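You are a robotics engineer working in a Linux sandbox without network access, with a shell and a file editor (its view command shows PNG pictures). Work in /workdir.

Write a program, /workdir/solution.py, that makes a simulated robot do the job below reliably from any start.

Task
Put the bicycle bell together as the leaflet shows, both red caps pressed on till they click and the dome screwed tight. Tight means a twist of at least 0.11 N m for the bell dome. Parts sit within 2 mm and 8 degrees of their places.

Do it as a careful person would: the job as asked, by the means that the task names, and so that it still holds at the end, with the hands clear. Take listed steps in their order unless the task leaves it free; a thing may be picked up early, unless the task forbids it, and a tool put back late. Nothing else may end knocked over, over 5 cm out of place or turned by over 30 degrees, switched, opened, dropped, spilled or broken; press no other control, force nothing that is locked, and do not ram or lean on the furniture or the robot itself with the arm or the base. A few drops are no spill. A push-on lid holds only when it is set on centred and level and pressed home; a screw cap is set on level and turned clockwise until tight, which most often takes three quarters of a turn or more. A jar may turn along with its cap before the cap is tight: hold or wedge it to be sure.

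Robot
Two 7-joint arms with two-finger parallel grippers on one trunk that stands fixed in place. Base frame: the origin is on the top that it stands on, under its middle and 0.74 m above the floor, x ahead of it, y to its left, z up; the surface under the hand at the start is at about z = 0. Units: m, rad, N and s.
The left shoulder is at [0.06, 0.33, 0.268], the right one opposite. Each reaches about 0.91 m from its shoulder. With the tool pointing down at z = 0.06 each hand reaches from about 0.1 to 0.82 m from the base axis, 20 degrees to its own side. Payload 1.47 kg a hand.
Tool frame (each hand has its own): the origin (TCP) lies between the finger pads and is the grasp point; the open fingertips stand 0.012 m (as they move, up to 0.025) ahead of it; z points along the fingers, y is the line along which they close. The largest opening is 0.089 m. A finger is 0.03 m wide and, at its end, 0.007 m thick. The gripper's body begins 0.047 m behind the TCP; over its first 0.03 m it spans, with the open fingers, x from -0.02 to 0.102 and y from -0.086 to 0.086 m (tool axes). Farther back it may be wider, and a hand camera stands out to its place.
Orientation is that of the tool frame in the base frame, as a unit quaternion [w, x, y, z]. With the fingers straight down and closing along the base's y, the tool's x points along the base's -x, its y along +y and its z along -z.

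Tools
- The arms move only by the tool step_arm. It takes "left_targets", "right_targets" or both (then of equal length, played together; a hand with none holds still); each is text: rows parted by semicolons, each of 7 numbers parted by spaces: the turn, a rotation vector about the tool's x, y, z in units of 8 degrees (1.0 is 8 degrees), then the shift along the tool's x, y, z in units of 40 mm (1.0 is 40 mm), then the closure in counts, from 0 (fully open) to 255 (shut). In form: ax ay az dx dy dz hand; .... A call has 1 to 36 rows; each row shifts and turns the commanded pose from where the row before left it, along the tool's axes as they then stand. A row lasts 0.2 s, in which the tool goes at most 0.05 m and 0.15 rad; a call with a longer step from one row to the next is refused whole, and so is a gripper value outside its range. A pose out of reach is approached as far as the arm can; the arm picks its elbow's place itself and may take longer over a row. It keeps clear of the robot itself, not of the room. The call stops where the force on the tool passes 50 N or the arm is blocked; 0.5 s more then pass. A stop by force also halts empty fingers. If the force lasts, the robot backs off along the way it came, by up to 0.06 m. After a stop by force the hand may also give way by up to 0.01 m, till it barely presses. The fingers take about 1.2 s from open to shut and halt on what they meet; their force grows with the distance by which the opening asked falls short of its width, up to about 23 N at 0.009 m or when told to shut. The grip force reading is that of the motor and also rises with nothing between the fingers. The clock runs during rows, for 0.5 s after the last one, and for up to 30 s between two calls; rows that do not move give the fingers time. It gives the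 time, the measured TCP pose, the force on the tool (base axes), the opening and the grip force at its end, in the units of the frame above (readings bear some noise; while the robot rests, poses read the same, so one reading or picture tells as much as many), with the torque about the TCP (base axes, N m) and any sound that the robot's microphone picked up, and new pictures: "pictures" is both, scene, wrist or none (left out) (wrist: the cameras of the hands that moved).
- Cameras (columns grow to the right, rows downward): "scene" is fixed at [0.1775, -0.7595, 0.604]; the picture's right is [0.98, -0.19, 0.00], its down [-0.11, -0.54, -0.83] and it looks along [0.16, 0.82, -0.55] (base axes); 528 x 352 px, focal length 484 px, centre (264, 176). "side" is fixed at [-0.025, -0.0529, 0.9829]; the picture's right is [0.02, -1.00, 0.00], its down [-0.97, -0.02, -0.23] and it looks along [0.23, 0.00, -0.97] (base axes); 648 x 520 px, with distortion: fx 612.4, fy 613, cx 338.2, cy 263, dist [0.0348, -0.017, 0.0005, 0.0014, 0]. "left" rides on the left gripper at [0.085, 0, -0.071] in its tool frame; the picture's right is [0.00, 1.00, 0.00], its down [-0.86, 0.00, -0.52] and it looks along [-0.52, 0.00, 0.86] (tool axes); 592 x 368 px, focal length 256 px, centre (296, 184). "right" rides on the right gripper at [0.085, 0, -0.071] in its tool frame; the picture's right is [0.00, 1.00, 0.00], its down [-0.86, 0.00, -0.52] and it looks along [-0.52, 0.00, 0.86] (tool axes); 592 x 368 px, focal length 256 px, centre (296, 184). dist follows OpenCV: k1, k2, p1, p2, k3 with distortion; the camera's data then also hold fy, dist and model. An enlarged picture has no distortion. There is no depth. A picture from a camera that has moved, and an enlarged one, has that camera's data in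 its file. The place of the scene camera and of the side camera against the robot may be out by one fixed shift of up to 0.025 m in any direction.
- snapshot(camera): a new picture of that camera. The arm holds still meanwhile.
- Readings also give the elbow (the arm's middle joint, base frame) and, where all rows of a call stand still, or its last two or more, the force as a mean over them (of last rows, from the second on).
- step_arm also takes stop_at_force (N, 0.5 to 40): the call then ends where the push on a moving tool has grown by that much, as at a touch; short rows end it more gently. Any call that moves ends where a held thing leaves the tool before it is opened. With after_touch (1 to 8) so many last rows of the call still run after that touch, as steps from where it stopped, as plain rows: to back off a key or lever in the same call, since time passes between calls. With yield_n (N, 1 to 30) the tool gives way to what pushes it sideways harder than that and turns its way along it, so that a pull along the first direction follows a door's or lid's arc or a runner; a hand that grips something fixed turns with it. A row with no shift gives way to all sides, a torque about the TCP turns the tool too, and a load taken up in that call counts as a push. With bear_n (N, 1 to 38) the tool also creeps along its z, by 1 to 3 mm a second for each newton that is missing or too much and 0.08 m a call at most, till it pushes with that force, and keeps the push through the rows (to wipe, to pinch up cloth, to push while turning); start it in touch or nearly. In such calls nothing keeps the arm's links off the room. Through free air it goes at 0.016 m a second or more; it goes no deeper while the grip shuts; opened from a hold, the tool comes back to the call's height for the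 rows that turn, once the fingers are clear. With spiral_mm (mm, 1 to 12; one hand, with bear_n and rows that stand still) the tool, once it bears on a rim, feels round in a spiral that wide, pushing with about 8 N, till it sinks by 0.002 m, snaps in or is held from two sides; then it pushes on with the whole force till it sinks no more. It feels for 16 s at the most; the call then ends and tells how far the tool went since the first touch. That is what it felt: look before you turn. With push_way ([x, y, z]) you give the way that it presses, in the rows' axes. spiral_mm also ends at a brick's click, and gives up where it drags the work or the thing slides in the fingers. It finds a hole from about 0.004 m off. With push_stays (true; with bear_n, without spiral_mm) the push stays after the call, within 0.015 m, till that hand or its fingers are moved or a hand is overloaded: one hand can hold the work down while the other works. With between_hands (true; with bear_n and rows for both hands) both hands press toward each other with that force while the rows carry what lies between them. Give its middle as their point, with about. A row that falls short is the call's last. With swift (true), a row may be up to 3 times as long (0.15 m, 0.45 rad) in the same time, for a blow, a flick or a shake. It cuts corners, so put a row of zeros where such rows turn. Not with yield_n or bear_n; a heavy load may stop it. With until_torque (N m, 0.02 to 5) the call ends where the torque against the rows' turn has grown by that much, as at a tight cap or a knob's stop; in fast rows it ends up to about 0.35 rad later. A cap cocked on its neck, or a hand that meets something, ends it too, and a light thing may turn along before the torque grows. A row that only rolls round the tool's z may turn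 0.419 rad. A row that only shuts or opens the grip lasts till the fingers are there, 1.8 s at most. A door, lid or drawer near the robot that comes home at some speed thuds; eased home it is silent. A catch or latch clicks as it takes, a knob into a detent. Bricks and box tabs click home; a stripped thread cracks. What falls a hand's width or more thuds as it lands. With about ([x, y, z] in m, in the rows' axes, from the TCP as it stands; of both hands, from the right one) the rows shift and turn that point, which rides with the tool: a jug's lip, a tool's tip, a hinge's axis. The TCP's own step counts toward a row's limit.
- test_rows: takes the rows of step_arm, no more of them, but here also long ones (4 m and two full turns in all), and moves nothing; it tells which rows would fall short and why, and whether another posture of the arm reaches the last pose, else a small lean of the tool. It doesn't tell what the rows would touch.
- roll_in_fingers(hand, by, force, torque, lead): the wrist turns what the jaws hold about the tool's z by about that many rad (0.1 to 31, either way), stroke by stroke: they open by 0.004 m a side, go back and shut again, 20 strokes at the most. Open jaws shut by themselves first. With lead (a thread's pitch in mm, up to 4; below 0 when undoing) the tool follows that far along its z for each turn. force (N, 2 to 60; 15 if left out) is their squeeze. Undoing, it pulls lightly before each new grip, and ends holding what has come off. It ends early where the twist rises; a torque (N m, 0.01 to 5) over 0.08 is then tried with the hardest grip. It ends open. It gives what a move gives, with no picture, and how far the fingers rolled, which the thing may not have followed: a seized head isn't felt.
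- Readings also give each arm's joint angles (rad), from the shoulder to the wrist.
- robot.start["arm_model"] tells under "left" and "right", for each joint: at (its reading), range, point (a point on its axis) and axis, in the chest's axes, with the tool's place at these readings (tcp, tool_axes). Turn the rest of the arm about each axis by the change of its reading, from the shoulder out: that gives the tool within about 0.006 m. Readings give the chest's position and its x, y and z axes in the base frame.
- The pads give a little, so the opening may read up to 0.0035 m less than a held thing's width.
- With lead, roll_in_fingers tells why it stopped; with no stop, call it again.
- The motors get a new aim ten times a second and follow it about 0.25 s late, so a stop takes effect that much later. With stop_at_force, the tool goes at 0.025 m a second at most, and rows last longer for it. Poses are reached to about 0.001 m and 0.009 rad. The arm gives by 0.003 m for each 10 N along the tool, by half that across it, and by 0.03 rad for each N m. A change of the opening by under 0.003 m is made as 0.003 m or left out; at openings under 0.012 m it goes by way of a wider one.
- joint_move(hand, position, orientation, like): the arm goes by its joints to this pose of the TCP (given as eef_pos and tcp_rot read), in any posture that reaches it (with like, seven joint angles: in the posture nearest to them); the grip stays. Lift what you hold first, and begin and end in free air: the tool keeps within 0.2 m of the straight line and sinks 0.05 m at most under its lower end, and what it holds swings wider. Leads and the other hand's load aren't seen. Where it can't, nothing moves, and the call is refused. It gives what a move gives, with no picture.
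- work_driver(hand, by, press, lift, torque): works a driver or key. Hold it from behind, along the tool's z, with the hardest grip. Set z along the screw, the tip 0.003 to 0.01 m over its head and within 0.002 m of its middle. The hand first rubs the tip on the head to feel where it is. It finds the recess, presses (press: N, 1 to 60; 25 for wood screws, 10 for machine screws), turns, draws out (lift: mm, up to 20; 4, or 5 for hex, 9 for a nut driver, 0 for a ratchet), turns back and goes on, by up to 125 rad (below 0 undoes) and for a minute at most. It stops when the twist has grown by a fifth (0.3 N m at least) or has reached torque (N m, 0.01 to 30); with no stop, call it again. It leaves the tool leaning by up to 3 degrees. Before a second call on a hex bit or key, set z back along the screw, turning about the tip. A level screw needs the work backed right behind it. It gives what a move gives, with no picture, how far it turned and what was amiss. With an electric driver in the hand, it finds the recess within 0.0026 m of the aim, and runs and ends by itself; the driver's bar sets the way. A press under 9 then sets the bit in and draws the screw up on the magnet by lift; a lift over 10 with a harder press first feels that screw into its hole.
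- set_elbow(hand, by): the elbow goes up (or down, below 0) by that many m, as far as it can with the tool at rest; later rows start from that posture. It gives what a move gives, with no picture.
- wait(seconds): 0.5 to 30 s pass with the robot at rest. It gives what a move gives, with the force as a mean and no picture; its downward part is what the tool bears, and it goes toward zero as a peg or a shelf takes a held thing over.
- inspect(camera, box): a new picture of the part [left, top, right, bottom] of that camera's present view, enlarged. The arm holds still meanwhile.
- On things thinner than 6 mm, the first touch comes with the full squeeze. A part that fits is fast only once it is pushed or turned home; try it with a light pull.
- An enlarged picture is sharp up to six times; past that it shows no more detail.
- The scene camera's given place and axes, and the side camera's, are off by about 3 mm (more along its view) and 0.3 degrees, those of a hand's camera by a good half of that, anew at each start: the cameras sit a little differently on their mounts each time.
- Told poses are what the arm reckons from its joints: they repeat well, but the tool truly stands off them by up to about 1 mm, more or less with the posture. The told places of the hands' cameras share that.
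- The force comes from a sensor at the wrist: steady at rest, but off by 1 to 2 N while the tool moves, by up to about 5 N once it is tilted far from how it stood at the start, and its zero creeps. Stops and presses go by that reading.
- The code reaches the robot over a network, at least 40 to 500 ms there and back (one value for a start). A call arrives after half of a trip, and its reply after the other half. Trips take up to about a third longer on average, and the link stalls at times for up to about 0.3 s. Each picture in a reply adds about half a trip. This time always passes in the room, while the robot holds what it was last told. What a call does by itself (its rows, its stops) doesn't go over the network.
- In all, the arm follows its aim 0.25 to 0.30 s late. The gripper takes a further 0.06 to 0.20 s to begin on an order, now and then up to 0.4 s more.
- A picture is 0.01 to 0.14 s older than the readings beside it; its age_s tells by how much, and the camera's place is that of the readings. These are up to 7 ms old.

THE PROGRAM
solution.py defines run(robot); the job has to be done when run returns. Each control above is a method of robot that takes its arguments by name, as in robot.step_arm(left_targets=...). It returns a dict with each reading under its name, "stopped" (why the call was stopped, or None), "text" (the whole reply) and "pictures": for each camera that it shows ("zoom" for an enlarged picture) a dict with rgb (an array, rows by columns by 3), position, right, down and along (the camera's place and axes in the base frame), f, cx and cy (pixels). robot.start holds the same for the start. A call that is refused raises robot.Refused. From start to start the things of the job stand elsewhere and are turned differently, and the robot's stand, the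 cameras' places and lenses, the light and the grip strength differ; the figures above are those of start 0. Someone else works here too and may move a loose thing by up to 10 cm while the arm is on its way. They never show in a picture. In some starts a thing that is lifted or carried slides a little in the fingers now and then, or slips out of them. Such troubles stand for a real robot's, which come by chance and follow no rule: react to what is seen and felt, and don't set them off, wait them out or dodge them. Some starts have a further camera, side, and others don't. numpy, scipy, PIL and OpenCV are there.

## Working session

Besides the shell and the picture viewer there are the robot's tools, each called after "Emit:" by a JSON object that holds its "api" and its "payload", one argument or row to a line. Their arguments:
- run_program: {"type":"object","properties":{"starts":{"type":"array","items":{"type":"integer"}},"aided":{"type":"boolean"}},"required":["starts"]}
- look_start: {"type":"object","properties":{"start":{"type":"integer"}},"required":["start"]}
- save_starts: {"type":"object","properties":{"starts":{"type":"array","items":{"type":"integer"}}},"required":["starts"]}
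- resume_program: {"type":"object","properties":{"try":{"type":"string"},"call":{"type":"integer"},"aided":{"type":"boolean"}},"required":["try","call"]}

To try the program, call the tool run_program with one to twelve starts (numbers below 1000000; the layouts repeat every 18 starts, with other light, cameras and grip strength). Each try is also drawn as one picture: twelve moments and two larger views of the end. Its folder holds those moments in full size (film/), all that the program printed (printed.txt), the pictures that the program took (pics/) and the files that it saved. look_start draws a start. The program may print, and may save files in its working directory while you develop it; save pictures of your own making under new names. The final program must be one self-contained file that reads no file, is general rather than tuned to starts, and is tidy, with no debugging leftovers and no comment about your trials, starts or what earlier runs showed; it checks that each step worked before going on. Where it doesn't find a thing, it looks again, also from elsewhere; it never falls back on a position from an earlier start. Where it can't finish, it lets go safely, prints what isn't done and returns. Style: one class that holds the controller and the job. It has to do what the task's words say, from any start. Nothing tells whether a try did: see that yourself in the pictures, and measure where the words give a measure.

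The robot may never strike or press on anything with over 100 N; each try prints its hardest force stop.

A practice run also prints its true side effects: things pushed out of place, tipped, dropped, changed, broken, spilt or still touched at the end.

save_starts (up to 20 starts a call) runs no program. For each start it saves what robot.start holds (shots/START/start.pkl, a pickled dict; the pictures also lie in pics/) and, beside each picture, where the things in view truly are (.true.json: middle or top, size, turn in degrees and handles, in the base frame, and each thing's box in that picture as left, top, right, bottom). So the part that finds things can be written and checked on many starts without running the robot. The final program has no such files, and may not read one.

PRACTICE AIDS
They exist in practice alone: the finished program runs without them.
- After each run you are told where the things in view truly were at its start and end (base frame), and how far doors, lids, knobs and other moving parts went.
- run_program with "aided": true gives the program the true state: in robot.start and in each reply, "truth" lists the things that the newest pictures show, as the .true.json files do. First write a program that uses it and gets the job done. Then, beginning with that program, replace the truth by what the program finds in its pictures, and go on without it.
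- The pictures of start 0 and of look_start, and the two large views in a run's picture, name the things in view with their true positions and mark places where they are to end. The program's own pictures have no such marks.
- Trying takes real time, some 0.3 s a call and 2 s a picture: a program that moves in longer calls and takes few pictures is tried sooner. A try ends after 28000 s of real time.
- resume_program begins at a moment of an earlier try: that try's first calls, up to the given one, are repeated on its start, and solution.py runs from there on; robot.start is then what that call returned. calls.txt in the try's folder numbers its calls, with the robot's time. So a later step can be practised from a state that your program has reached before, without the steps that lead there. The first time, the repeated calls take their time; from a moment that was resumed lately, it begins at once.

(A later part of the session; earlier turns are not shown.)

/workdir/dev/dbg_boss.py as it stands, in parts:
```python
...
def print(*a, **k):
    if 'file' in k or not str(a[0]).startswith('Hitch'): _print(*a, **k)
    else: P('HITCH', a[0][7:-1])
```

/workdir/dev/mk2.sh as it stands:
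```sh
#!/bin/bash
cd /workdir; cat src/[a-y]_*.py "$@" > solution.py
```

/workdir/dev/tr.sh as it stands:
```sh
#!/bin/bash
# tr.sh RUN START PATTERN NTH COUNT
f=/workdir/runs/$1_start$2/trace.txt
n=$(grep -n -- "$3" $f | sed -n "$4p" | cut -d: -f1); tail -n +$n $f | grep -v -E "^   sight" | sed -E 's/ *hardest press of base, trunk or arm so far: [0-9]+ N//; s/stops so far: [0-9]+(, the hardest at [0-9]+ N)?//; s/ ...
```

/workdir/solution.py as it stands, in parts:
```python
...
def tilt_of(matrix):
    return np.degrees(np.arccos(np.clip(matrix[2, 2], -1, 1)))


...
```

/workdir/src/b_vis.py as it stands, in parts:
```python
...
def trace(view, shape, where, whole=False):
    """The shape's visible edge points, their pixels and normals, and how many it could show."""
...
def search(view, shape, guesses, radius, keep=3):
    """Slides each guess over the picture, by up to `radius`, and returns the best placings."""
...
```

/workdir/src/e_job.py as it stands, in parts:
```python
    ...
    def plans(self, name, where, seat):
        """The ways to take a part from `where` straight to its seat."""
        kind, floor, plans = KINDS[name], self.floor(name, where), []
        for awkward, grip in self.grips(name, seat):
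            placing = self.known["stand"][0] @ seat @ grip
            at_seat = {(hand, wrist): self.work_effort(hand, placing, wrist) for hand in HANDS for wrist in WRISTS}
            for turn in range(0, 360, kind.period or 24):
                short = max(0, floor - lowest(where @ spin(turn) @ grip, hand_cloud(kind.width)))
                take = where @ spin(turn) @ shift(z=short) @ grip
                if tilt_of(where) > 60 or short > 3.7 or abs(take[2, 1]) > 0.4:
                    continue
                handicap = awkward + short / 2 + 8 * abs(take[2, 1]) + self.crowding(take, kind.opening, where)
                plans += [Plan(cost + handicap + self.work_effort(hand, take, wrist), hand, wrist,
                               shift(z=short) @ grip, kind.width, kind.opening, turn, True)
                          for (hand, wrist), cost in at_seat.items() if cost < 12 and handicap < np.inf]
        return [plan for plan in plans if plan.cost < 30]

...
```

Emit:
{"api": "run_program", "payload": {
  "starts": [904,901,806,913,814,811]
}}

```text
start 904: the program ran to its end; ended at 591 s after 316 calls; force stops 0; side effects: none; picture: runs/058_start904/film.png
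truly, at the start (base frame, m): thumb lever middle [0.237, 0.083, 0.027], turned -94.0 degrees; white gear middle [0.176, 0.089, 0.025], turned -94.0 degrees; yellow striker rotor middle [0.128, 0.092, 0.029], turned -94.0 degrees; brass striker ring middle [0.163, -0.169, 0.024], turned -92.0 degrees; brass striker ring middle [0.161, -0.221, 0.024], turned -92.0 degrees; red peg cap middle [0.117, -0.168, 0.024], turned -92.0 degrees; red peg cap middle [0.115, -0.22, 0.024], turned -92.0 degrees; bell dome middle [0.254, -0.249, 0.022], turned -96.0 degrees; bell leaflet middle [0.506, 0.016, 0.133], turned -92.0 degrees; cassette leaflet middle [0.504, -0.62, 0.133], turned -90.0 degrees; rusty sprocket middle [0.293, -0.372, 0.026], turned -90.0 degrees; sprocket board middle [0.255, -0.412, 0.014], turned -90.0 degrees; gold sprocket middle [0.217, -0.412, 0.026], turned -90.0 degrees; gear board middle [0.188, 0.088, 0.014], turned -94.0 degrees; black sprocket middle [0.217, -0.336, 0.026], turned -90.0 degrees
truly, at the end (base frame, m): thumb lever middle [0.212, -0.064, 0.079], turned -91.0 degrees; white gear middle [0.235, -0.074, 0.077], turned -177.0 degrees; yellow striker rotor middle [0.235, -0.06, 0.084], turned -95.0 degrees; brass striker ring middle [0.237, -0.044, 0.087], turned -78.0 degrees; brass striker ring middle [0.234, -0.076, 0.087], turned -55.0 degrees; red peg cap middle [0.236, -0.045, 0.094], turned -86.0 degrees; red peg cap middle [0.115, -0.22, 0.024], turned -92.0 degrees; bell dome middle [0.254, -0.249, 0.022], turned -96.0 degrees
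Stopped: test over.
Not done: cap, cap, dome.

start 901: the program ran to its end; ended at 515 s after 294 calls; force stops 0; side effects: none; picture: runs/058_start901/film.png
truly, at the start (base frame, m): thumb lever middle [0.272, 0.14, 0.027], turned -72.0 degrees; white gear middle [0.212, 0.123, 0.025], turned -72.0 degrees; yellow striker rotor middle [0.167, 0.108, 0.029], turned -72.0 degrees; brass striker ring middle [0.219, -0.181, 0.024], turned -99.0 degrees; brass striker ring middle [0.211, -0.233, 0.024], turned -99.0 degrees; red peg cap middle [0.174, -0.174, 0.024], turned -99.0 degrees; red peg cap middle [0.165, -0.225, 0.024], turned -99.0 degrees; bell dome middle [0.13, -0.027, 0.015], turned 137.0 degrees; bell leaflet middle [0.533, 0.044, 0.133], turned -99.0 degrees; cassette leaflet middle [0.504, -0.62, 0.133], turned -90.0 degrees; rusty sprocket middle [0.293, -0.372, 0.026], turned -90.0 degrees; red knurled ring middle [0.293, -0.452, 0.026], turned -90.0 degrees; gear board middle [0.224, 0.127, 0.014], turned -72.0 degrees; sprocket board middle [0.255, -0.412, 0.014], turned -90.0 degrees; black sprocket middle [0.217, -0.336, 0.026], turned -90.0 degrees; dome board middle [0.231, -0.209, 0.013], turned -99.0 degrees
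truly, at the end (base frame, m): thumb lever middle [0.212, -0.064, 0.079], turned -90.0 degrees; white gear middle [0.235, -0.074, 0.077], turned -179.0 degrees; yellow striker rotor middle [0.235, -0.06, 0.084], turned 89.0 degrees; brass striker ring middle [0.235, -0.045, 0.087], turned -130.0 degrees; brass striker ring middle [0.235, -0.075, 0.087], turned -77.0 degrees; red peg cap middle [0.235, -0.045, 0.094], turned 69.0 degrees; red peg cap middle [0.164, -0.225, 0.024], turned -99.0 degrees; bell dome middle [0.13, -0.027, 0.015], turned 137.0 degrees
Stopped: test over.
Not done: cap, cap, dome.

start 806: the program ran to its end; ended at 768 s after 421 calls; force stops 0; side effects: none; picture: runs/058_start806/film.png
truly, at the start (base frame, m): thumb lever middle [0.238, 0.603, 0.027], turned -121.0 degrees; white gear middle [0.186, 0.636, 0.025], turned -121.0 degrees; yellow striker rotor middle [0.145, 0.66, 0.029], turned -121.0 degrees; brass striker ring middle [0.267, 0.331, 0.024], turned -75.0 degrees; brass striker ring middle [0.281, 0.281, 0.024], turned -75.0 degrees; red peg cap middle [0.223, 0.319, 0.024], turned -75.0 degrees; red peg cap middle [0.236, 0.269, 0.024], turned -75.0 degrees; bell dome middle [0.144, 0.46, 0.015], turned 98.0 degrees; cassette leaflet middle [0.504, -0.12, 0.133], turned -90.0 degrees; red knurled ring middle [0.293, 0.048, 0.026], turned -90.0 degrees; rusty sprocket middle [0.293, 0.128, 0.026], turned -90.0 degrees; sprocket board middle [0.255, 0.088, 0.014], turned -90.0 degrees; gold sprocket middle [0.217, 0.088, 0.026], turned -90.0 degrees; gear board middle [0.196, 0.63, 0.014], turned -121.0 degrees; new silver sprocket middle [0.217, 0.012, 0.026], turned -90.0 degrees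; black sprocket middle [0.217, 0.164, 0.026], turned -90.0 degrees
truly, at the end (base frame, m): thumb lever middle [0.212, 0.436, 0.079], turned -89.0 degrees; white gear middle [0.235, 0.426, 0.077], turned -162.0 degrees; yellow striker rotor middle [0.235, 0.44, 0.084], turned -19.0 degrees; brass striker ring middle [0.244, 0.45, 0.074], turned -36.0 degrees; brass striker ring middle [0.283, 0.287, 0.024], turned -76.0 degrees; red peg cap middle [0.226, 0.326, 0.024], turned -76.0 degrees; red peg cap middle [0.238, 0.276, 0.024], turned -76.0 degrees; bell dome middle [0.144, 0.46, 0.015], turned 98.0 degrees
Stopped: the ring could not be fitted.
Not done: ring, ring, cap, cap, dome.

start 913: the program ran to its end; ended at 1194 s after 985 calls; force stops 0; side effects: none; picture: runs/058_start913/film.png
truly, at the start (base frame, m): thumb lever middle [0.292, 0.657, 0.027], turned -71.0 degrees; white gear middle [0.233, 0.639, 0.025], turned -71.0 degrees; yellow striker rotor middle [0.188, 0.624, 0.029], turned -71.0 degrees; brass striker ring middle [0.27, 0.359, 0.024], turned -84.0 degrees; brass striker ring middle [0.275, 0.308, 0.024], turned -84.0 degrees; red peg cap middle [0.224, 0.354, 0.024], turned -84.0 degrees; red peg cap middle [0.23, 0.303, 0.024], turned -84.0 degrees; bell dome middle [0.13, 0.456, 0.015], turned -179.0 degrees; red knurled ring middle [0.293, 0.098, 0.026], turned -90.0 degrees; cassette leaflet middle [0.504, -0.07, 0.133], turned -90.0 degrees; new silver sprocket middle [0.217, 0.062, 0.026], turned -90.0 degrees; rusty sprocket middle [0.293, 0.178, 0.026], turned -90.0 degrees; gold sprocket middle [0.217, 0.138, 0.026], turned -90.0 degrees; sprocket board middle [0.255, 0.138, 0.014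], turned -90.0 degrees; black sprocket middle [0.217, 0.214, 0.026], turned -90.0 degrees; gear board middle [0.245, 0.643, 0.014], turned -71.0 degrees
truly, at the end (base frame, m): thumb lever middle [0.212, 0.486, 0.079], turned -90.0 degrees; white gear middle [0.235, 0.476, 0.077], turned -179.0 degrees; yellow striker rotor middle [0.235, 0.49, 0.084], turned -90.0 degrees; brass striker ring middle [0.235, 0.505, 0.087], turned 18.0 degrees; brass striker ring middle [0.234, 0.475, 0.087], turned 15.0 degrees; red peg cap middle [0.235, 0.505, 0.094], turned 93.0 degrees; red peg cap middle [0.23, 0.303, 0.024], turned -83.0 degrees; bell dome middle [0.13, 0.456, 0.015], turned -179.0 degrees
Stopped: test over.
Not done: cap, cap, dome.

start 814: the program ran to its end; ended at 644 s after 350 calls; force stops 0; side effects: none; picture: runs/058_start814/film.png
truly, at the start (base frame, m): thumb lever middle [0.237, 0.083, 0.027], turned -94.0 degrees; white gear middle [0.176, 0.089, 0.025], turned -94.0 degrees; yellow striker rotor middle [0.128, 0.092, 0.029], turned -94.0 degrees; brass striker ring middle [0.163, -0.169, 0.024], turned -92.0 degrees; brass striker ring middle [0.161, -0.221, 0.024], turned -92.0 degrees; red peg cap middle [0.117, -0.168, 0.024], turned -92.0 degrees; red peg cap middle [0.115, -0.22, 0.024], turned -92.0 degrees; bell dome middle [0.254, -0.249, 0.022], turned -96.0 degrees; bell leaflet middle [0.506, 0.016, 0.133], turned -92.0 degrees; rusty sprocket middle [0.293, -0.372, 0.026], turned -90.0 degrees; black sprocket middle [0.217, -0.336, 0.026], turned -90.0 degrees; red knurled ring middle [0.293, -0.452, 0.026], turned -90.0 degrees; gold sprocket middle [0.217, -0.412, 0.026], turned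 -90.0 degrees; sprocket board middle [0.255, -0.412, 0.014], turned -90.0 degrees; new silver sprocket middle [0.217, -0.488, 0.026], turned -90.0 degrees; gear board middle [0.188, 0.088, 0.014], turned -94.0 degrees
truly, at the end (base frame, m): thumb lever middle [0.212, -0.064, 0.079], turned -93.0 degrees; white gear middle [0.235, -0.074, 0.077], turned -163.0 degrees; yellow striker rotor middle [0.235, -0.06, 0.084], turned -89.0 degrees; brass striker ring middle [0.234, -0.045, 0.087], turned -73.0 degrees; brass striker ring middle [0.235, -0.075, 0.087], turned -54.0 degrees; red peg cap middle [0.235, -0.045, 0.094], turned 101.0 degrees; red peg cap middle [0.115, -0.22, 0.024], turned -92.0 degrees; bell dome middle [0.254, -0.249, 0.022], turned -95.0 degrees
Stopped: test over.
Not done: cap, cap, dome.

start 811: the program ran to its end; ended at 711 s after 348 calls; force stops 0; side effects: none; picture: runs/058_start811/film.png
truly, at the start (base frame, m): thumb lever middle [0.272, 0.14, 0.027], turned -72.0 degrees; white gear middle [0.212, 0.123, 0.025], turned -72.0 degrees; yellow striker rotor middle [0.167, 0.109, 0.029], turned -72.0 degrees; brass striker ring middle [0.219, -0.181, 0.024], turned -99.0 degrees; brass striker ring middle [0.211, -0.232, 0.024], turned -99.0 degrees; red peg cap middle [0.174, -0.174, 0.024], turned -99.0 degrees; red peg cap middle [0.165, -0.225, 0.024], turned -99.0 degrees; bell dome middle [0.13, -0.027, 0.015], turned 137.0 degrees; bell leaflet middle [0.533, 0.045, 0.133], turned -99.0 degrees; rusty sprocket middle [0.293, -0.372, 0.026], turned -90.0 degrees; dome board middle [0.231, -0.209, 0.013], turned -99.0 degrees; black sprocket middle [0.217, -0.336, 0.026], turned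 -90.0 degrees; gold sprocket middle [0.217, -0.412, 0.026], turned -90.0 degrees; gear board middle [0.224, 0.127, 0.014], turned -72.0 degrees; red knurled ring middle [0.293, -0.452, 0.026], turned -90.0 degrees; sprocket board middle [0.255, -0.412, 0.014], turned -90.0 degrees
truly, at the end (base frame, m): thumb lever middle [0.212, -0.064, 0.079], turned -88.0 degrees; white gear middle [0.235, -0.074, 0.077], turned -179.0 degrees; yellow striker rotor middle [0.235, -0.06, 0.084], turned 90.0 degrees; brass striker ring middle [0.235, -0.045, 0.087], turned -138.0 degrees; brass striker ring middle [0.235, -0.076, 0.087], turned -88.0 degrees; red peg cap middle [0.235, -0.045, 0.094], turned 86.0 degrees; red peg cap middle [0.165, -0.225, 0.024], turned -99.0 degrees; bell dome middle [0.13, -0.027, 0.015], turned 137.0 degrees
Stopped: test over.
Not done: cap, cap, dome.
```

```bash
cd /workdir && cp dev/clean_v6.py solution.py && python dev/rec.py 58 | cut -c1-700; dev/tr.sh 058 806 DROPPED 1 90 'swing|refused|move . \[\S+ \S+ (1[4-9][0-9]|[2-5][0-9][0-9])' | sed -E 's/\[[-0-9 ]+\] FAIL stopped in row/FAIL/' | cut -c1-150
```

```text
start806 OKl OKg OKr 
  DROP ring @316,333,42 <v55 309,333,11 t0 l8> H:has_slipped_out_of_fin <v60 308,333,11 t1 l8> H:has_slipped_out_of_fin ...x9 
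start811 OKl OKg OKr 
  DROP ring @268,-175,44 <v50 273,-182,11 t1 l8> H:has_slipped_out_of_fin <v55 273,-179,11 t1 l8> drag <v60 278,-155,3 t1 l-0> H:is_no_longer_where_it_ <v65 278,-154,3 t1 l-0> H:has_slipped_out_of_fin <v70 279,-149,3 t1 l-0> OKr OKr 
  DROP cap @271,-251,45 <v92 270,-246,15 t0 l8> OKc 
start814 OKl OKg OKr 
  DROP ring @205,-170,46 <v62 210,-169,12 t1 l8> H:has_slipped_out_of_fin <v67 212,-166,12 t3 l8> drag <v72 256,-165,12 t0 l8> OKr OKr 
  DROP cap @115,-173,128 <v94 117,-168,27 t0 l20> OKc 
start901 OKl OKg OKr 
  DROP ring @244,-222,42 <v51 244,-230,12 t2 l9> H:has_slipped_out_of_fin <v56 244,-244,12 t1 l9> OKr OKr 
  DROP cap @282,-254,45 <v78 283,-248,16 t1 l9> OKc 
start904 OKl OKg OKr 
  DROP ring @238,-169,47 <v48 240,-170,11 t1 l8> OKr OKr 
  DROP cap @115,-173,108 <v70 123,-156,13 t91 l8> rel(55/36/4) <v75 336,-77,6 t1 l-1> OKc 
start913 OKl OKg OKr 
  DROP ring @276,362,93 <v47 268,360,24 t1 l21> OKr OKr 
  DROP cap @365,357,42 <v69 360,362,14 t1 l7> drag <v74 398,394,4 t87 l-1> rel(65/77/1) <v79 252,812,-1 t178 l-1> H:has_slipped_out_of_fin ? <v87 249,830,-1 t178 l-1> rel(40/178/-1) <v92 266,766,-1 t178 l-1> rel(40/177/-2) ? <v100 264,813,-1 t178 l-1> rel(65/83/19) <v105 290,854,-1 t178 l-1> rel(65/77/20) <v110 337,842,6 t1 l-1> OKc 
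DROPPED ring [316. 333. 42.]
HITCH test drop
 EXAMINE ring [313. 336. 20.] v55-56 [309.03 333.15 11.38] yaw 115 tilt 0 low 8.4
== pick ring
 plans 4 1.0s [(17.6, 'l', -150, 312, -15), (19.0, 'l', 150, 312, -15), (19.8, 'l', -150, 312, -15)]
 relays 132 10.6s [(35.3, 'l', 0, 14, 'lean', 0), (35.4, 'l', 0, 14, 'lean', 0)]
303 move l [305.2 335. 73.1] -23 err [0.1 -0.3 0. ] F [-0.1 -0.7 0. ] w 21.8 
 cross_sight ring v[57, 58] at [308.03 333.68 12.57] yaw 114.8 tilt 0.4 q 0.71 d [0.9 0.68 1.2 -0.35 0.07 0. ]
304 move l [303.2 335.7 57.1] -23 err [-0.3 -0.5 0.1] F [-0.2 -0.5 -0.1] w 21.8 
308 move l [303.2 335.7 34.1] -23 err [-1. -0.3 -4. ] F [-0.1 -0.5 -0.5] w 21.8 FAIL 16 (left hand): touch
309 move l [303.2 335.7 37.7] -23 err [-0. -0.4 -0.5] F [-0.1 -0.5 -0.4] w 21.8 
311 move l [303.2 335.7 37.7] -23 err [1. -0.8 -2.6] F [-1.1 -0.6 -8.2] w 0.0 
312 move l [303.2 335.7 37.7] -23 err [0.9 -0.9 -2.5] F [-1.1 -0.6 -8.2] w 0.0 
HITCH the ring has slipped out of the fingers
 EXAMINE ring [312. 335. 20.] v60-61 [307.58 332.99 11.42] yaw -165 tilt 1 low 8.4
== pick ring
 plans 8 1.1s [(17.0, 'l', -150, 216, -15), (18.1, 'l', -150, 240, -15), (19.0, 'l', 150, 240, -15)]
 relays 152 11.3s [(35.6, 'l', 0, 14, 'lean', 0), (35.7, 'l', 0, 14, 'lean', 0)]
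369 move l [304.8 336.1 73.3] -39 err [-0.2 -0.6 -0.1] F [-0.2 -0.5 0.3] w 21.8 
 cross_sight ring v[62, 63] at [306.58 333.22 12.74] yaw -165.0 tilt 0.2 q 0.89 d [0.92 -0.47 1.31 -0.18 0.67 -0. ]
371 move l [302.3 336.6 57.2] -39 err [-0.7 -0.4 -0.3] F [0.1 -0.2 0.4] w 21.8 
375 move l [302.3 336.6 34.2] -39 err [-1. -0.3 -3.8] F [0.1 -0.2 -0.1] w 21.8 FAIL 16 (left hand): touch
376 move l [302.4 336.6 37.6] -39 err [-0.2 -0.3 -0.5] F [0.3 -0.3 0. ] w 21.8 
377 move l [302.4 336.6 37.6] -39 err [-0. -0.4 -0.6] F [-1. -0.1 -3. ] w 13.3 
379 move l [302.4 336.6 37.6] -39 err [-0.1 -0.5 -0.6] F [-1. -0.2 -3. ] w 13.3 
381 move l [302.3 336.6 57.2] -39 err [0.1 -0.5 0.1] F [0.1 -0.4 0.6] w 13.3 
 fit ring v[64] at [305.71 334.54 30.67] yaw 50.9 tilt 1.2 q 0.63 d [0.66 0.27 0.84 -0.17 1.22 -0.02]
 fit ring v[64] at [306.02 334.3 31.01] yaw 50.9 tilt 0.9 q 0.96 d [-0.06 -0.76 0.51 0.07 0.96 -0. ]
 fit ring v[64] at [303.81 336.06 28.31] yaw 50.9 tilt 4.0 q 0.63 d [-0.09 2.68 -1.42 4.29 0.67 0. ]
 fit ring v[64] at [307.74 332.72 31.21] yaw 51.9 tilt 13.1 q 0.39 d [-0.03 -1.66 2.18 -3.18 3.69 -0. ]
 fit ring v[64] at [305.21 334.87 27.2 ] yaw 51.0 tilt 1.2 q 0.43 d [0.61 0.87 0.38 0.75 1.13 -0. ]
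 fit ring v[64] at [305.66 333.87 24.53] yaw 50.9 tilt 9.9 q 0.13 d [0.11 -0.11 0.7 -9.61 1. 0.01]
 fit ring v[64] at [305.02 333.77 20.41] yaw 51.0 tilt 3.0 q 0.05 d [-0.36 0.33 -0.42 -2.14 -1.85 0. ]
 fit ring v[64] at [305.12 334.94 27.12] yaw 51.1 tilt 1.3 q 0.45 d [0.6 1.02 0.15 -7.05 1.15 -0. ]
 fit ring v[64] at [303.44 335.71 22.04] yaw 50.7 tilt 12.0 q 0.14 d [0.14 2.51 -2.15 4.02 -1.88 0.02]
 fit ring v[64] at [306.6 333.04 22.29] yaw 51.1 tilt 11.6 q 0.07 d [0.06 -1.15 1.63 3.78 0.55 0.04]
 fit ring v[64] at [302.6 336.91 23.35] yaw 50.8 tilt 8.5 q 0.33 d [0.53 4.64 -2.85 -0.19 1.24 0. ]
 fit ring v[64] at [305.55 333.83 24.27] yaw 50.3 tilt 13.3 q 0.17 d [0.02 -0.11 0.43 -4.7 3.14 -0.01]
 fit ring v[64] at [305.67 333.61 21.17] yaw 50.9 tilt 9.0 q 0.06 d [-0.08 -0.32 0.3 -0.84 0.03 0. ]
 fit ring v[64] at [306.94 332.64 27.94] yaw 50.4 tilt 19.8 q 0.15 d [-0.04 -1.5 1.58 3.88 -2.02 -0.02]
 fit ring v[64] at [305.11 333.41 24.29] yaw 49.9 tilt 11.8 q 0.18 d [-0.59 0.15 0.44 -4.95 -4.58 -0.01]
 fit ring v[64] at [305.05 334.53 20.55] yaw 50.8 tilt 14.4 q 0.05 d [0.24 0.68 -0.48 -1.45 -0.69 -0. ]
 fit ring v[64] at [302.64 336.88 23.39] yaw 50.7 tilt 8.5 q 0.33 d [0.54 4.93 -2.15 7.79 1.17 0. ]
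 fit ring v[64] at [306.45 333.03 24.77] yaw 49.8 tilt 20.3 q 0.16 d [-0.04 -1.47 0.56 -3.84 3.41 -0. ]
 fit ring v[64] at [305.86 333.62 20.86] yaw 50.9 tilt 19.5 q 0.07 d [0.04 -0.42 -0.08 -3.27 0.08 -0. ]
== place ring [10.72 -0.14 23.7 118.95 -118.67 -14.45]
HITCH the ring has slipped out of the fingers
SEATED ring 0.0
 EXAMINE ring [276. 341. 20.] v70-72 none
 EXAMINE ring [258. 598. 20.] v73-75 none
 EXAMINE ring [232. 448. 97.] v76-78 none
 EXAMINE ring [152. 656. 20.] v79-80 [142.51 661.16 7.22] yaw -8 tilt 61 low -0.3
== pick ring
 plans 0 0.3s []
 relays 0 2.8s []
455 move l [142.7 669.2 77. ] 90 err [-0.2 -0.1 -0. ] F [0.6 -0.4 -0.1] w 24.2 
 cross_sight ring v[81, 82] at [145.58 656.32 11.04] yaw -7.9 tilt 59.2 q 0.15 d [4.53 0.13 5.18 -1.64 -0.33 0. ]
HITCH the ring is no longer where it was
 EXAMINE ring [152. 661. 20.] v84-86 none
 EXAMINE ring [254. 611. 20.] v87-89 none
 EXAMINE ring [229. 457. 97.] v90-91 [246.03 449.88 74.54] yaw -165 tilt 1 low 71.5
== pick ring
 plans 0 0.9s []
 relays 0 5.2s []
HITCH no hand can get at the ring
 EXAMINE ring [276. 341. 20.] v93-95 none
 EXAMINE ring [258. 597. 20.] v96-98 none
 EXAMINE ring [232. 447. 97.] v99-100 [225.64 463.09 88.38] yaw 48 tilt 78 low 80.9
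== pick ring
 plans 0 0.3s []
 relays 249 17.1s [(24.7, 'l', 0, 14, 'lean', 45), (25.8, 'l', 0, 14, 'lean', 45)]
 cross_sight ring v[101, 102] at [220.24 461.16 90.72] yaw 45.6 tilt 80.5 q 0.35 d [-5.58 0.75 2.58 -1.85 1.88 -0. ]
HITCH the ring is no longer where it was
SEATED ring 0.0
 EXAMINE ring [274. 340. 20.] v107-109 none
 EXAMINE ring [258. 598. 20.] v110-112 none
 EXAMINE ring [232. 448. 97.] v113-114 [247.41 450.78 75.21] yaw -136 tilt 32 low 69.0
== pick ring
 plans 0 0.4s []
 relays 0 7.4s []
HITCH no hand can get at the ring
 EXAMINE ring [276. 340. 20.] v116-118 none
 EXAMINE ring [228. 186. 20.] v119-121 none
 EXAMINE ring [252. 442. 97.] v122-123 [245.24 449.93 72.96] yaw 0 tilt 1 low 69.8
== pick ring
 plans 0 1.0s []
 relays 0 6.1s []
HITCH no hand can get at the ring
 EXAMINE ring [276. 341. 20.] v125-127 none
 EXAMINE ring [258. 597. 20.] v128-130 none
```

```bash
cd /workdir && cat > /tmp/c.py <<'E'
import glob,re,collections,numpy as np
R=collections.defaultdict(collections.Counter)
for f in sorted(glob.glob('runs/0[3-5]*_start*/trace.txt')):
    if int(f.split('/')[1][:3])<33: continue
    T=open(f).read().split('== pick ')[1:]
    for t in T:
        name=t.split()[0]
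        m=re.search(r'cross_sight \w+ v\S+ \S+ at \[(.*?)\] yaw \S+ tilt (\S+)',t)
        if not m: continue
        z=float(m.group(1).split()[2]); tilt=float(m.group(2))
        rest={'lever':27,'gear':29.5,'rotor':36.5,'ring':25,'cap':27,'dome':99}[name]
        if z>rest-4 or name=='dome' or tilt>60: continue
        pl=re.search(r"plans (\d+) \S+ \[(?:\((\S+), '.', \S+, \d+, (\S+)\))?",t); rl=re.search(r"relays (\d+) \S+ \[(?:\((\S+),)?",t)
        if not pl or not pl.group(2) or 'DRAG' in t.split('EXAMINE')[0]: continue
        if rl and rl.group(2) and float(rl.group(2))<float(pl.group(2)): continue
        o=re.search(r'(HITCH the \w+ [\w ]{8,20}|SEATED \w+ 1|== SETDOWN)',t)
        R[name,pl.group(3)][o.group(1)[-22:] if o else '?']+=1
for k in sorted(R): print(k,dict(R[k]))
E
python /tmp/c.py; for s in 811 814 901; do dev/tr.sh 058 $s DROPPED 1 18 'swing|refused|fit ring|move . \[\S+ \S+ (1[4-9][0-9]|[2-5][0-9][0-9])' | sed -E 's/\[[-0-9 ]+\] FAIL stopped in row/FAIL/' | cut -c1-130 | sed -n '5p;10,15p'; done
```

```text
('cap', '-15') {'?': 1, 'SEATED cap 1': 2}
('cap', '0') {'?': 4, 's cannot get round the': 2, 'SEATED cap 1': 8}
('gear', '-15') {'r is not in the finger': 2}
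('gear', '-30') {'SEATED gear 1': 3}
('gear', '0') {'?': 1, 's cannot get round the': 2, 'SEATED gear 1': 7}
('lever', '0') {'?': 16, 'SEATED lever 1': 24, 'r does not sit on its ': 1, 'r is no longer where i': 5, 'r has slipped out of t': 5, '== SETDOWN': 23, 'd cannot get to the be': 1, 'r is not in the finger': 2, 's cannot get round the': 1, 'e lever does not go on': 1}
('ring', '-15') {'?': 1, 'g is no longer where i': 2, 'SEATED ring 1': 1, 'g has slipped out of t': 4}
('ring', '-30') {'?': 1, 'g is no longer where i': 1, 'g has slipped out of t': 1, 'SEATED ring 1': 1}
('ring', '0') {'?': 5, 'g has slipped out of t': 2, 'SEATED ring 1': 7}
('rotor', '0') {'SEATED rotor 1': 9, 'r is no longer where i': 1}
 plans 33 1.0s [(9.0, 'r', 0, 24, -15), (9.2, 'r', 0, 0, -15), (9.4, 'l', 0, 0, -15)]
289 move r [271.2 -177.6 34.1] 119 err [1. 0.5 -4. ] F [0.5 -0.5 -0.3] w 20.9 FAIL 15 (right hand): touch
290 move r [271.3 -177.7 37.7] 119 err [0.2 0.4 -0.5] F [0.1 -0.2 -0.2] w 21.1 
292 move r [271.2 -177.6 37.7] 119 err [0. 1.6 -2.7] F [0.9 1. -4.7] w 0.0 
294 move r [271.2 -177.6 37.7] 119 err [0. 1.6 -2.7] F [1. 0.7 -4.9] w 0.0 
HITCH the ring has slipped out of the fingers
 EXAMINE ring [277. -177. 20.] v55-56 [272.94 -179.47 11.42] yaw -0 tilt 1 low 8.3
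 plans 27 1.0s [(10.0, 'l', 0, 312, -15), (11.0, 'r', 0, 312, -15), (11.1, 'r', 0, 312, -30)]
330 move l [207.7 -165.3 34.3] -48 err [-1.1 0. -3.8] F [-0.7 -0.8 -1.2] w 22.0 FAIL 17 (left hand): touch
331 move l [207.7 -165.3 37.7] -48 err [-0.2 -0. -0.6] F [-0.6 -0.8 -1. ] w 22.0 
333 move l [207.7 -165.3 37.7] -48 err [1.1 0.5 -2.8] F [-0.3 -0.5 -4.7] w 0.0 
334 move l [207.7 -165.3 37.7] -48 err [1.1 0.4 -2.8] F [0.1 -0.4 -4.6] w 0.0 
HITCH the ring has slipped out of the fingers
 EXAMINE ring [217. -164. 20.] v67-68 [211.82 -165.56 11.8 ] yaw -165 tilt 3 low 8.5
 plans 21 0.8s [(8.3, 'l', 0, 96, 0), (9.5, 'r', 0, 96, -15), (9.6, 'l', 0, 96, -15)]
259 move l [239.3 -229.8 34.9] 6 err [-1. 0.5 -3.7] F [-0.7 -0.1 -1.1] w 22.1 FAIL 17 (left hand): touch
260 move l [239.3 -229.8 38.3] 6 err [-0.2 0.5 -0.5] F [-0.6 -0. -0.8] w 22.1 
261 move l [239.3 -229.8 38.3] 6 err [-0. 1. -0.7] F [-1.1 0.9 -2.8] w 13.5 
263 move l [239.3 -229.8 38.3] 6 err [0. 1. -0.8] F [-1. 0.7 -2.8] w 13.5 
HITCH the ring has slipped out of the fingers
 EXAMINE ring [250. -242. 20.] v56-57 [243.85 -244.2 12.13] yaw -165 tilt 1 low 9.0
```

```bash
cd /workdir && python - <<'E'
def sub(p,a,b):
    s=open(p).read()
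    if b in s: print('already'); return
    assert s.count(a)==1,(p,a); open(p,'w').write(s.replace(a,b))
sub('src/e_job.py','''                if tilt_of(where) > 60 or short > 3.7 or abs(take[2, 1]) > 0.4:''','''                if tilt_of(where) > 60 or short > (1 if name == "ring" and awkward else 3.7) or abs(take[2, 1]) > 0.4:''')
sub('src/e_job.py','''"""The ways to take a part from `where` straight to its seat."""''','''"""The ways to take a part straight to its seat. A ring that lies flat is too thin for a leaning grip."""''')
E
dev/mk2.sh dev/tail.py && python -m py_compile solution.py && cp solution.py dev/clean_v7.py && rm -rf src_v12 && cp -r src src_v12 && awk 'length>120' solution.py | wc -l; python -m pyflakes solution.py 2>&1 | head -3; diff dev/clean_v6.py solution.py | grep -c '^[<>]'; tail -5 solution.py
```

```text
0
python3.13: No module named pyflakes
69
        print(f"Not done: {', '.join(undone)}." if undone else "The bell is put together.")


def run(robot):
    BellAssembly(robot).run()
```

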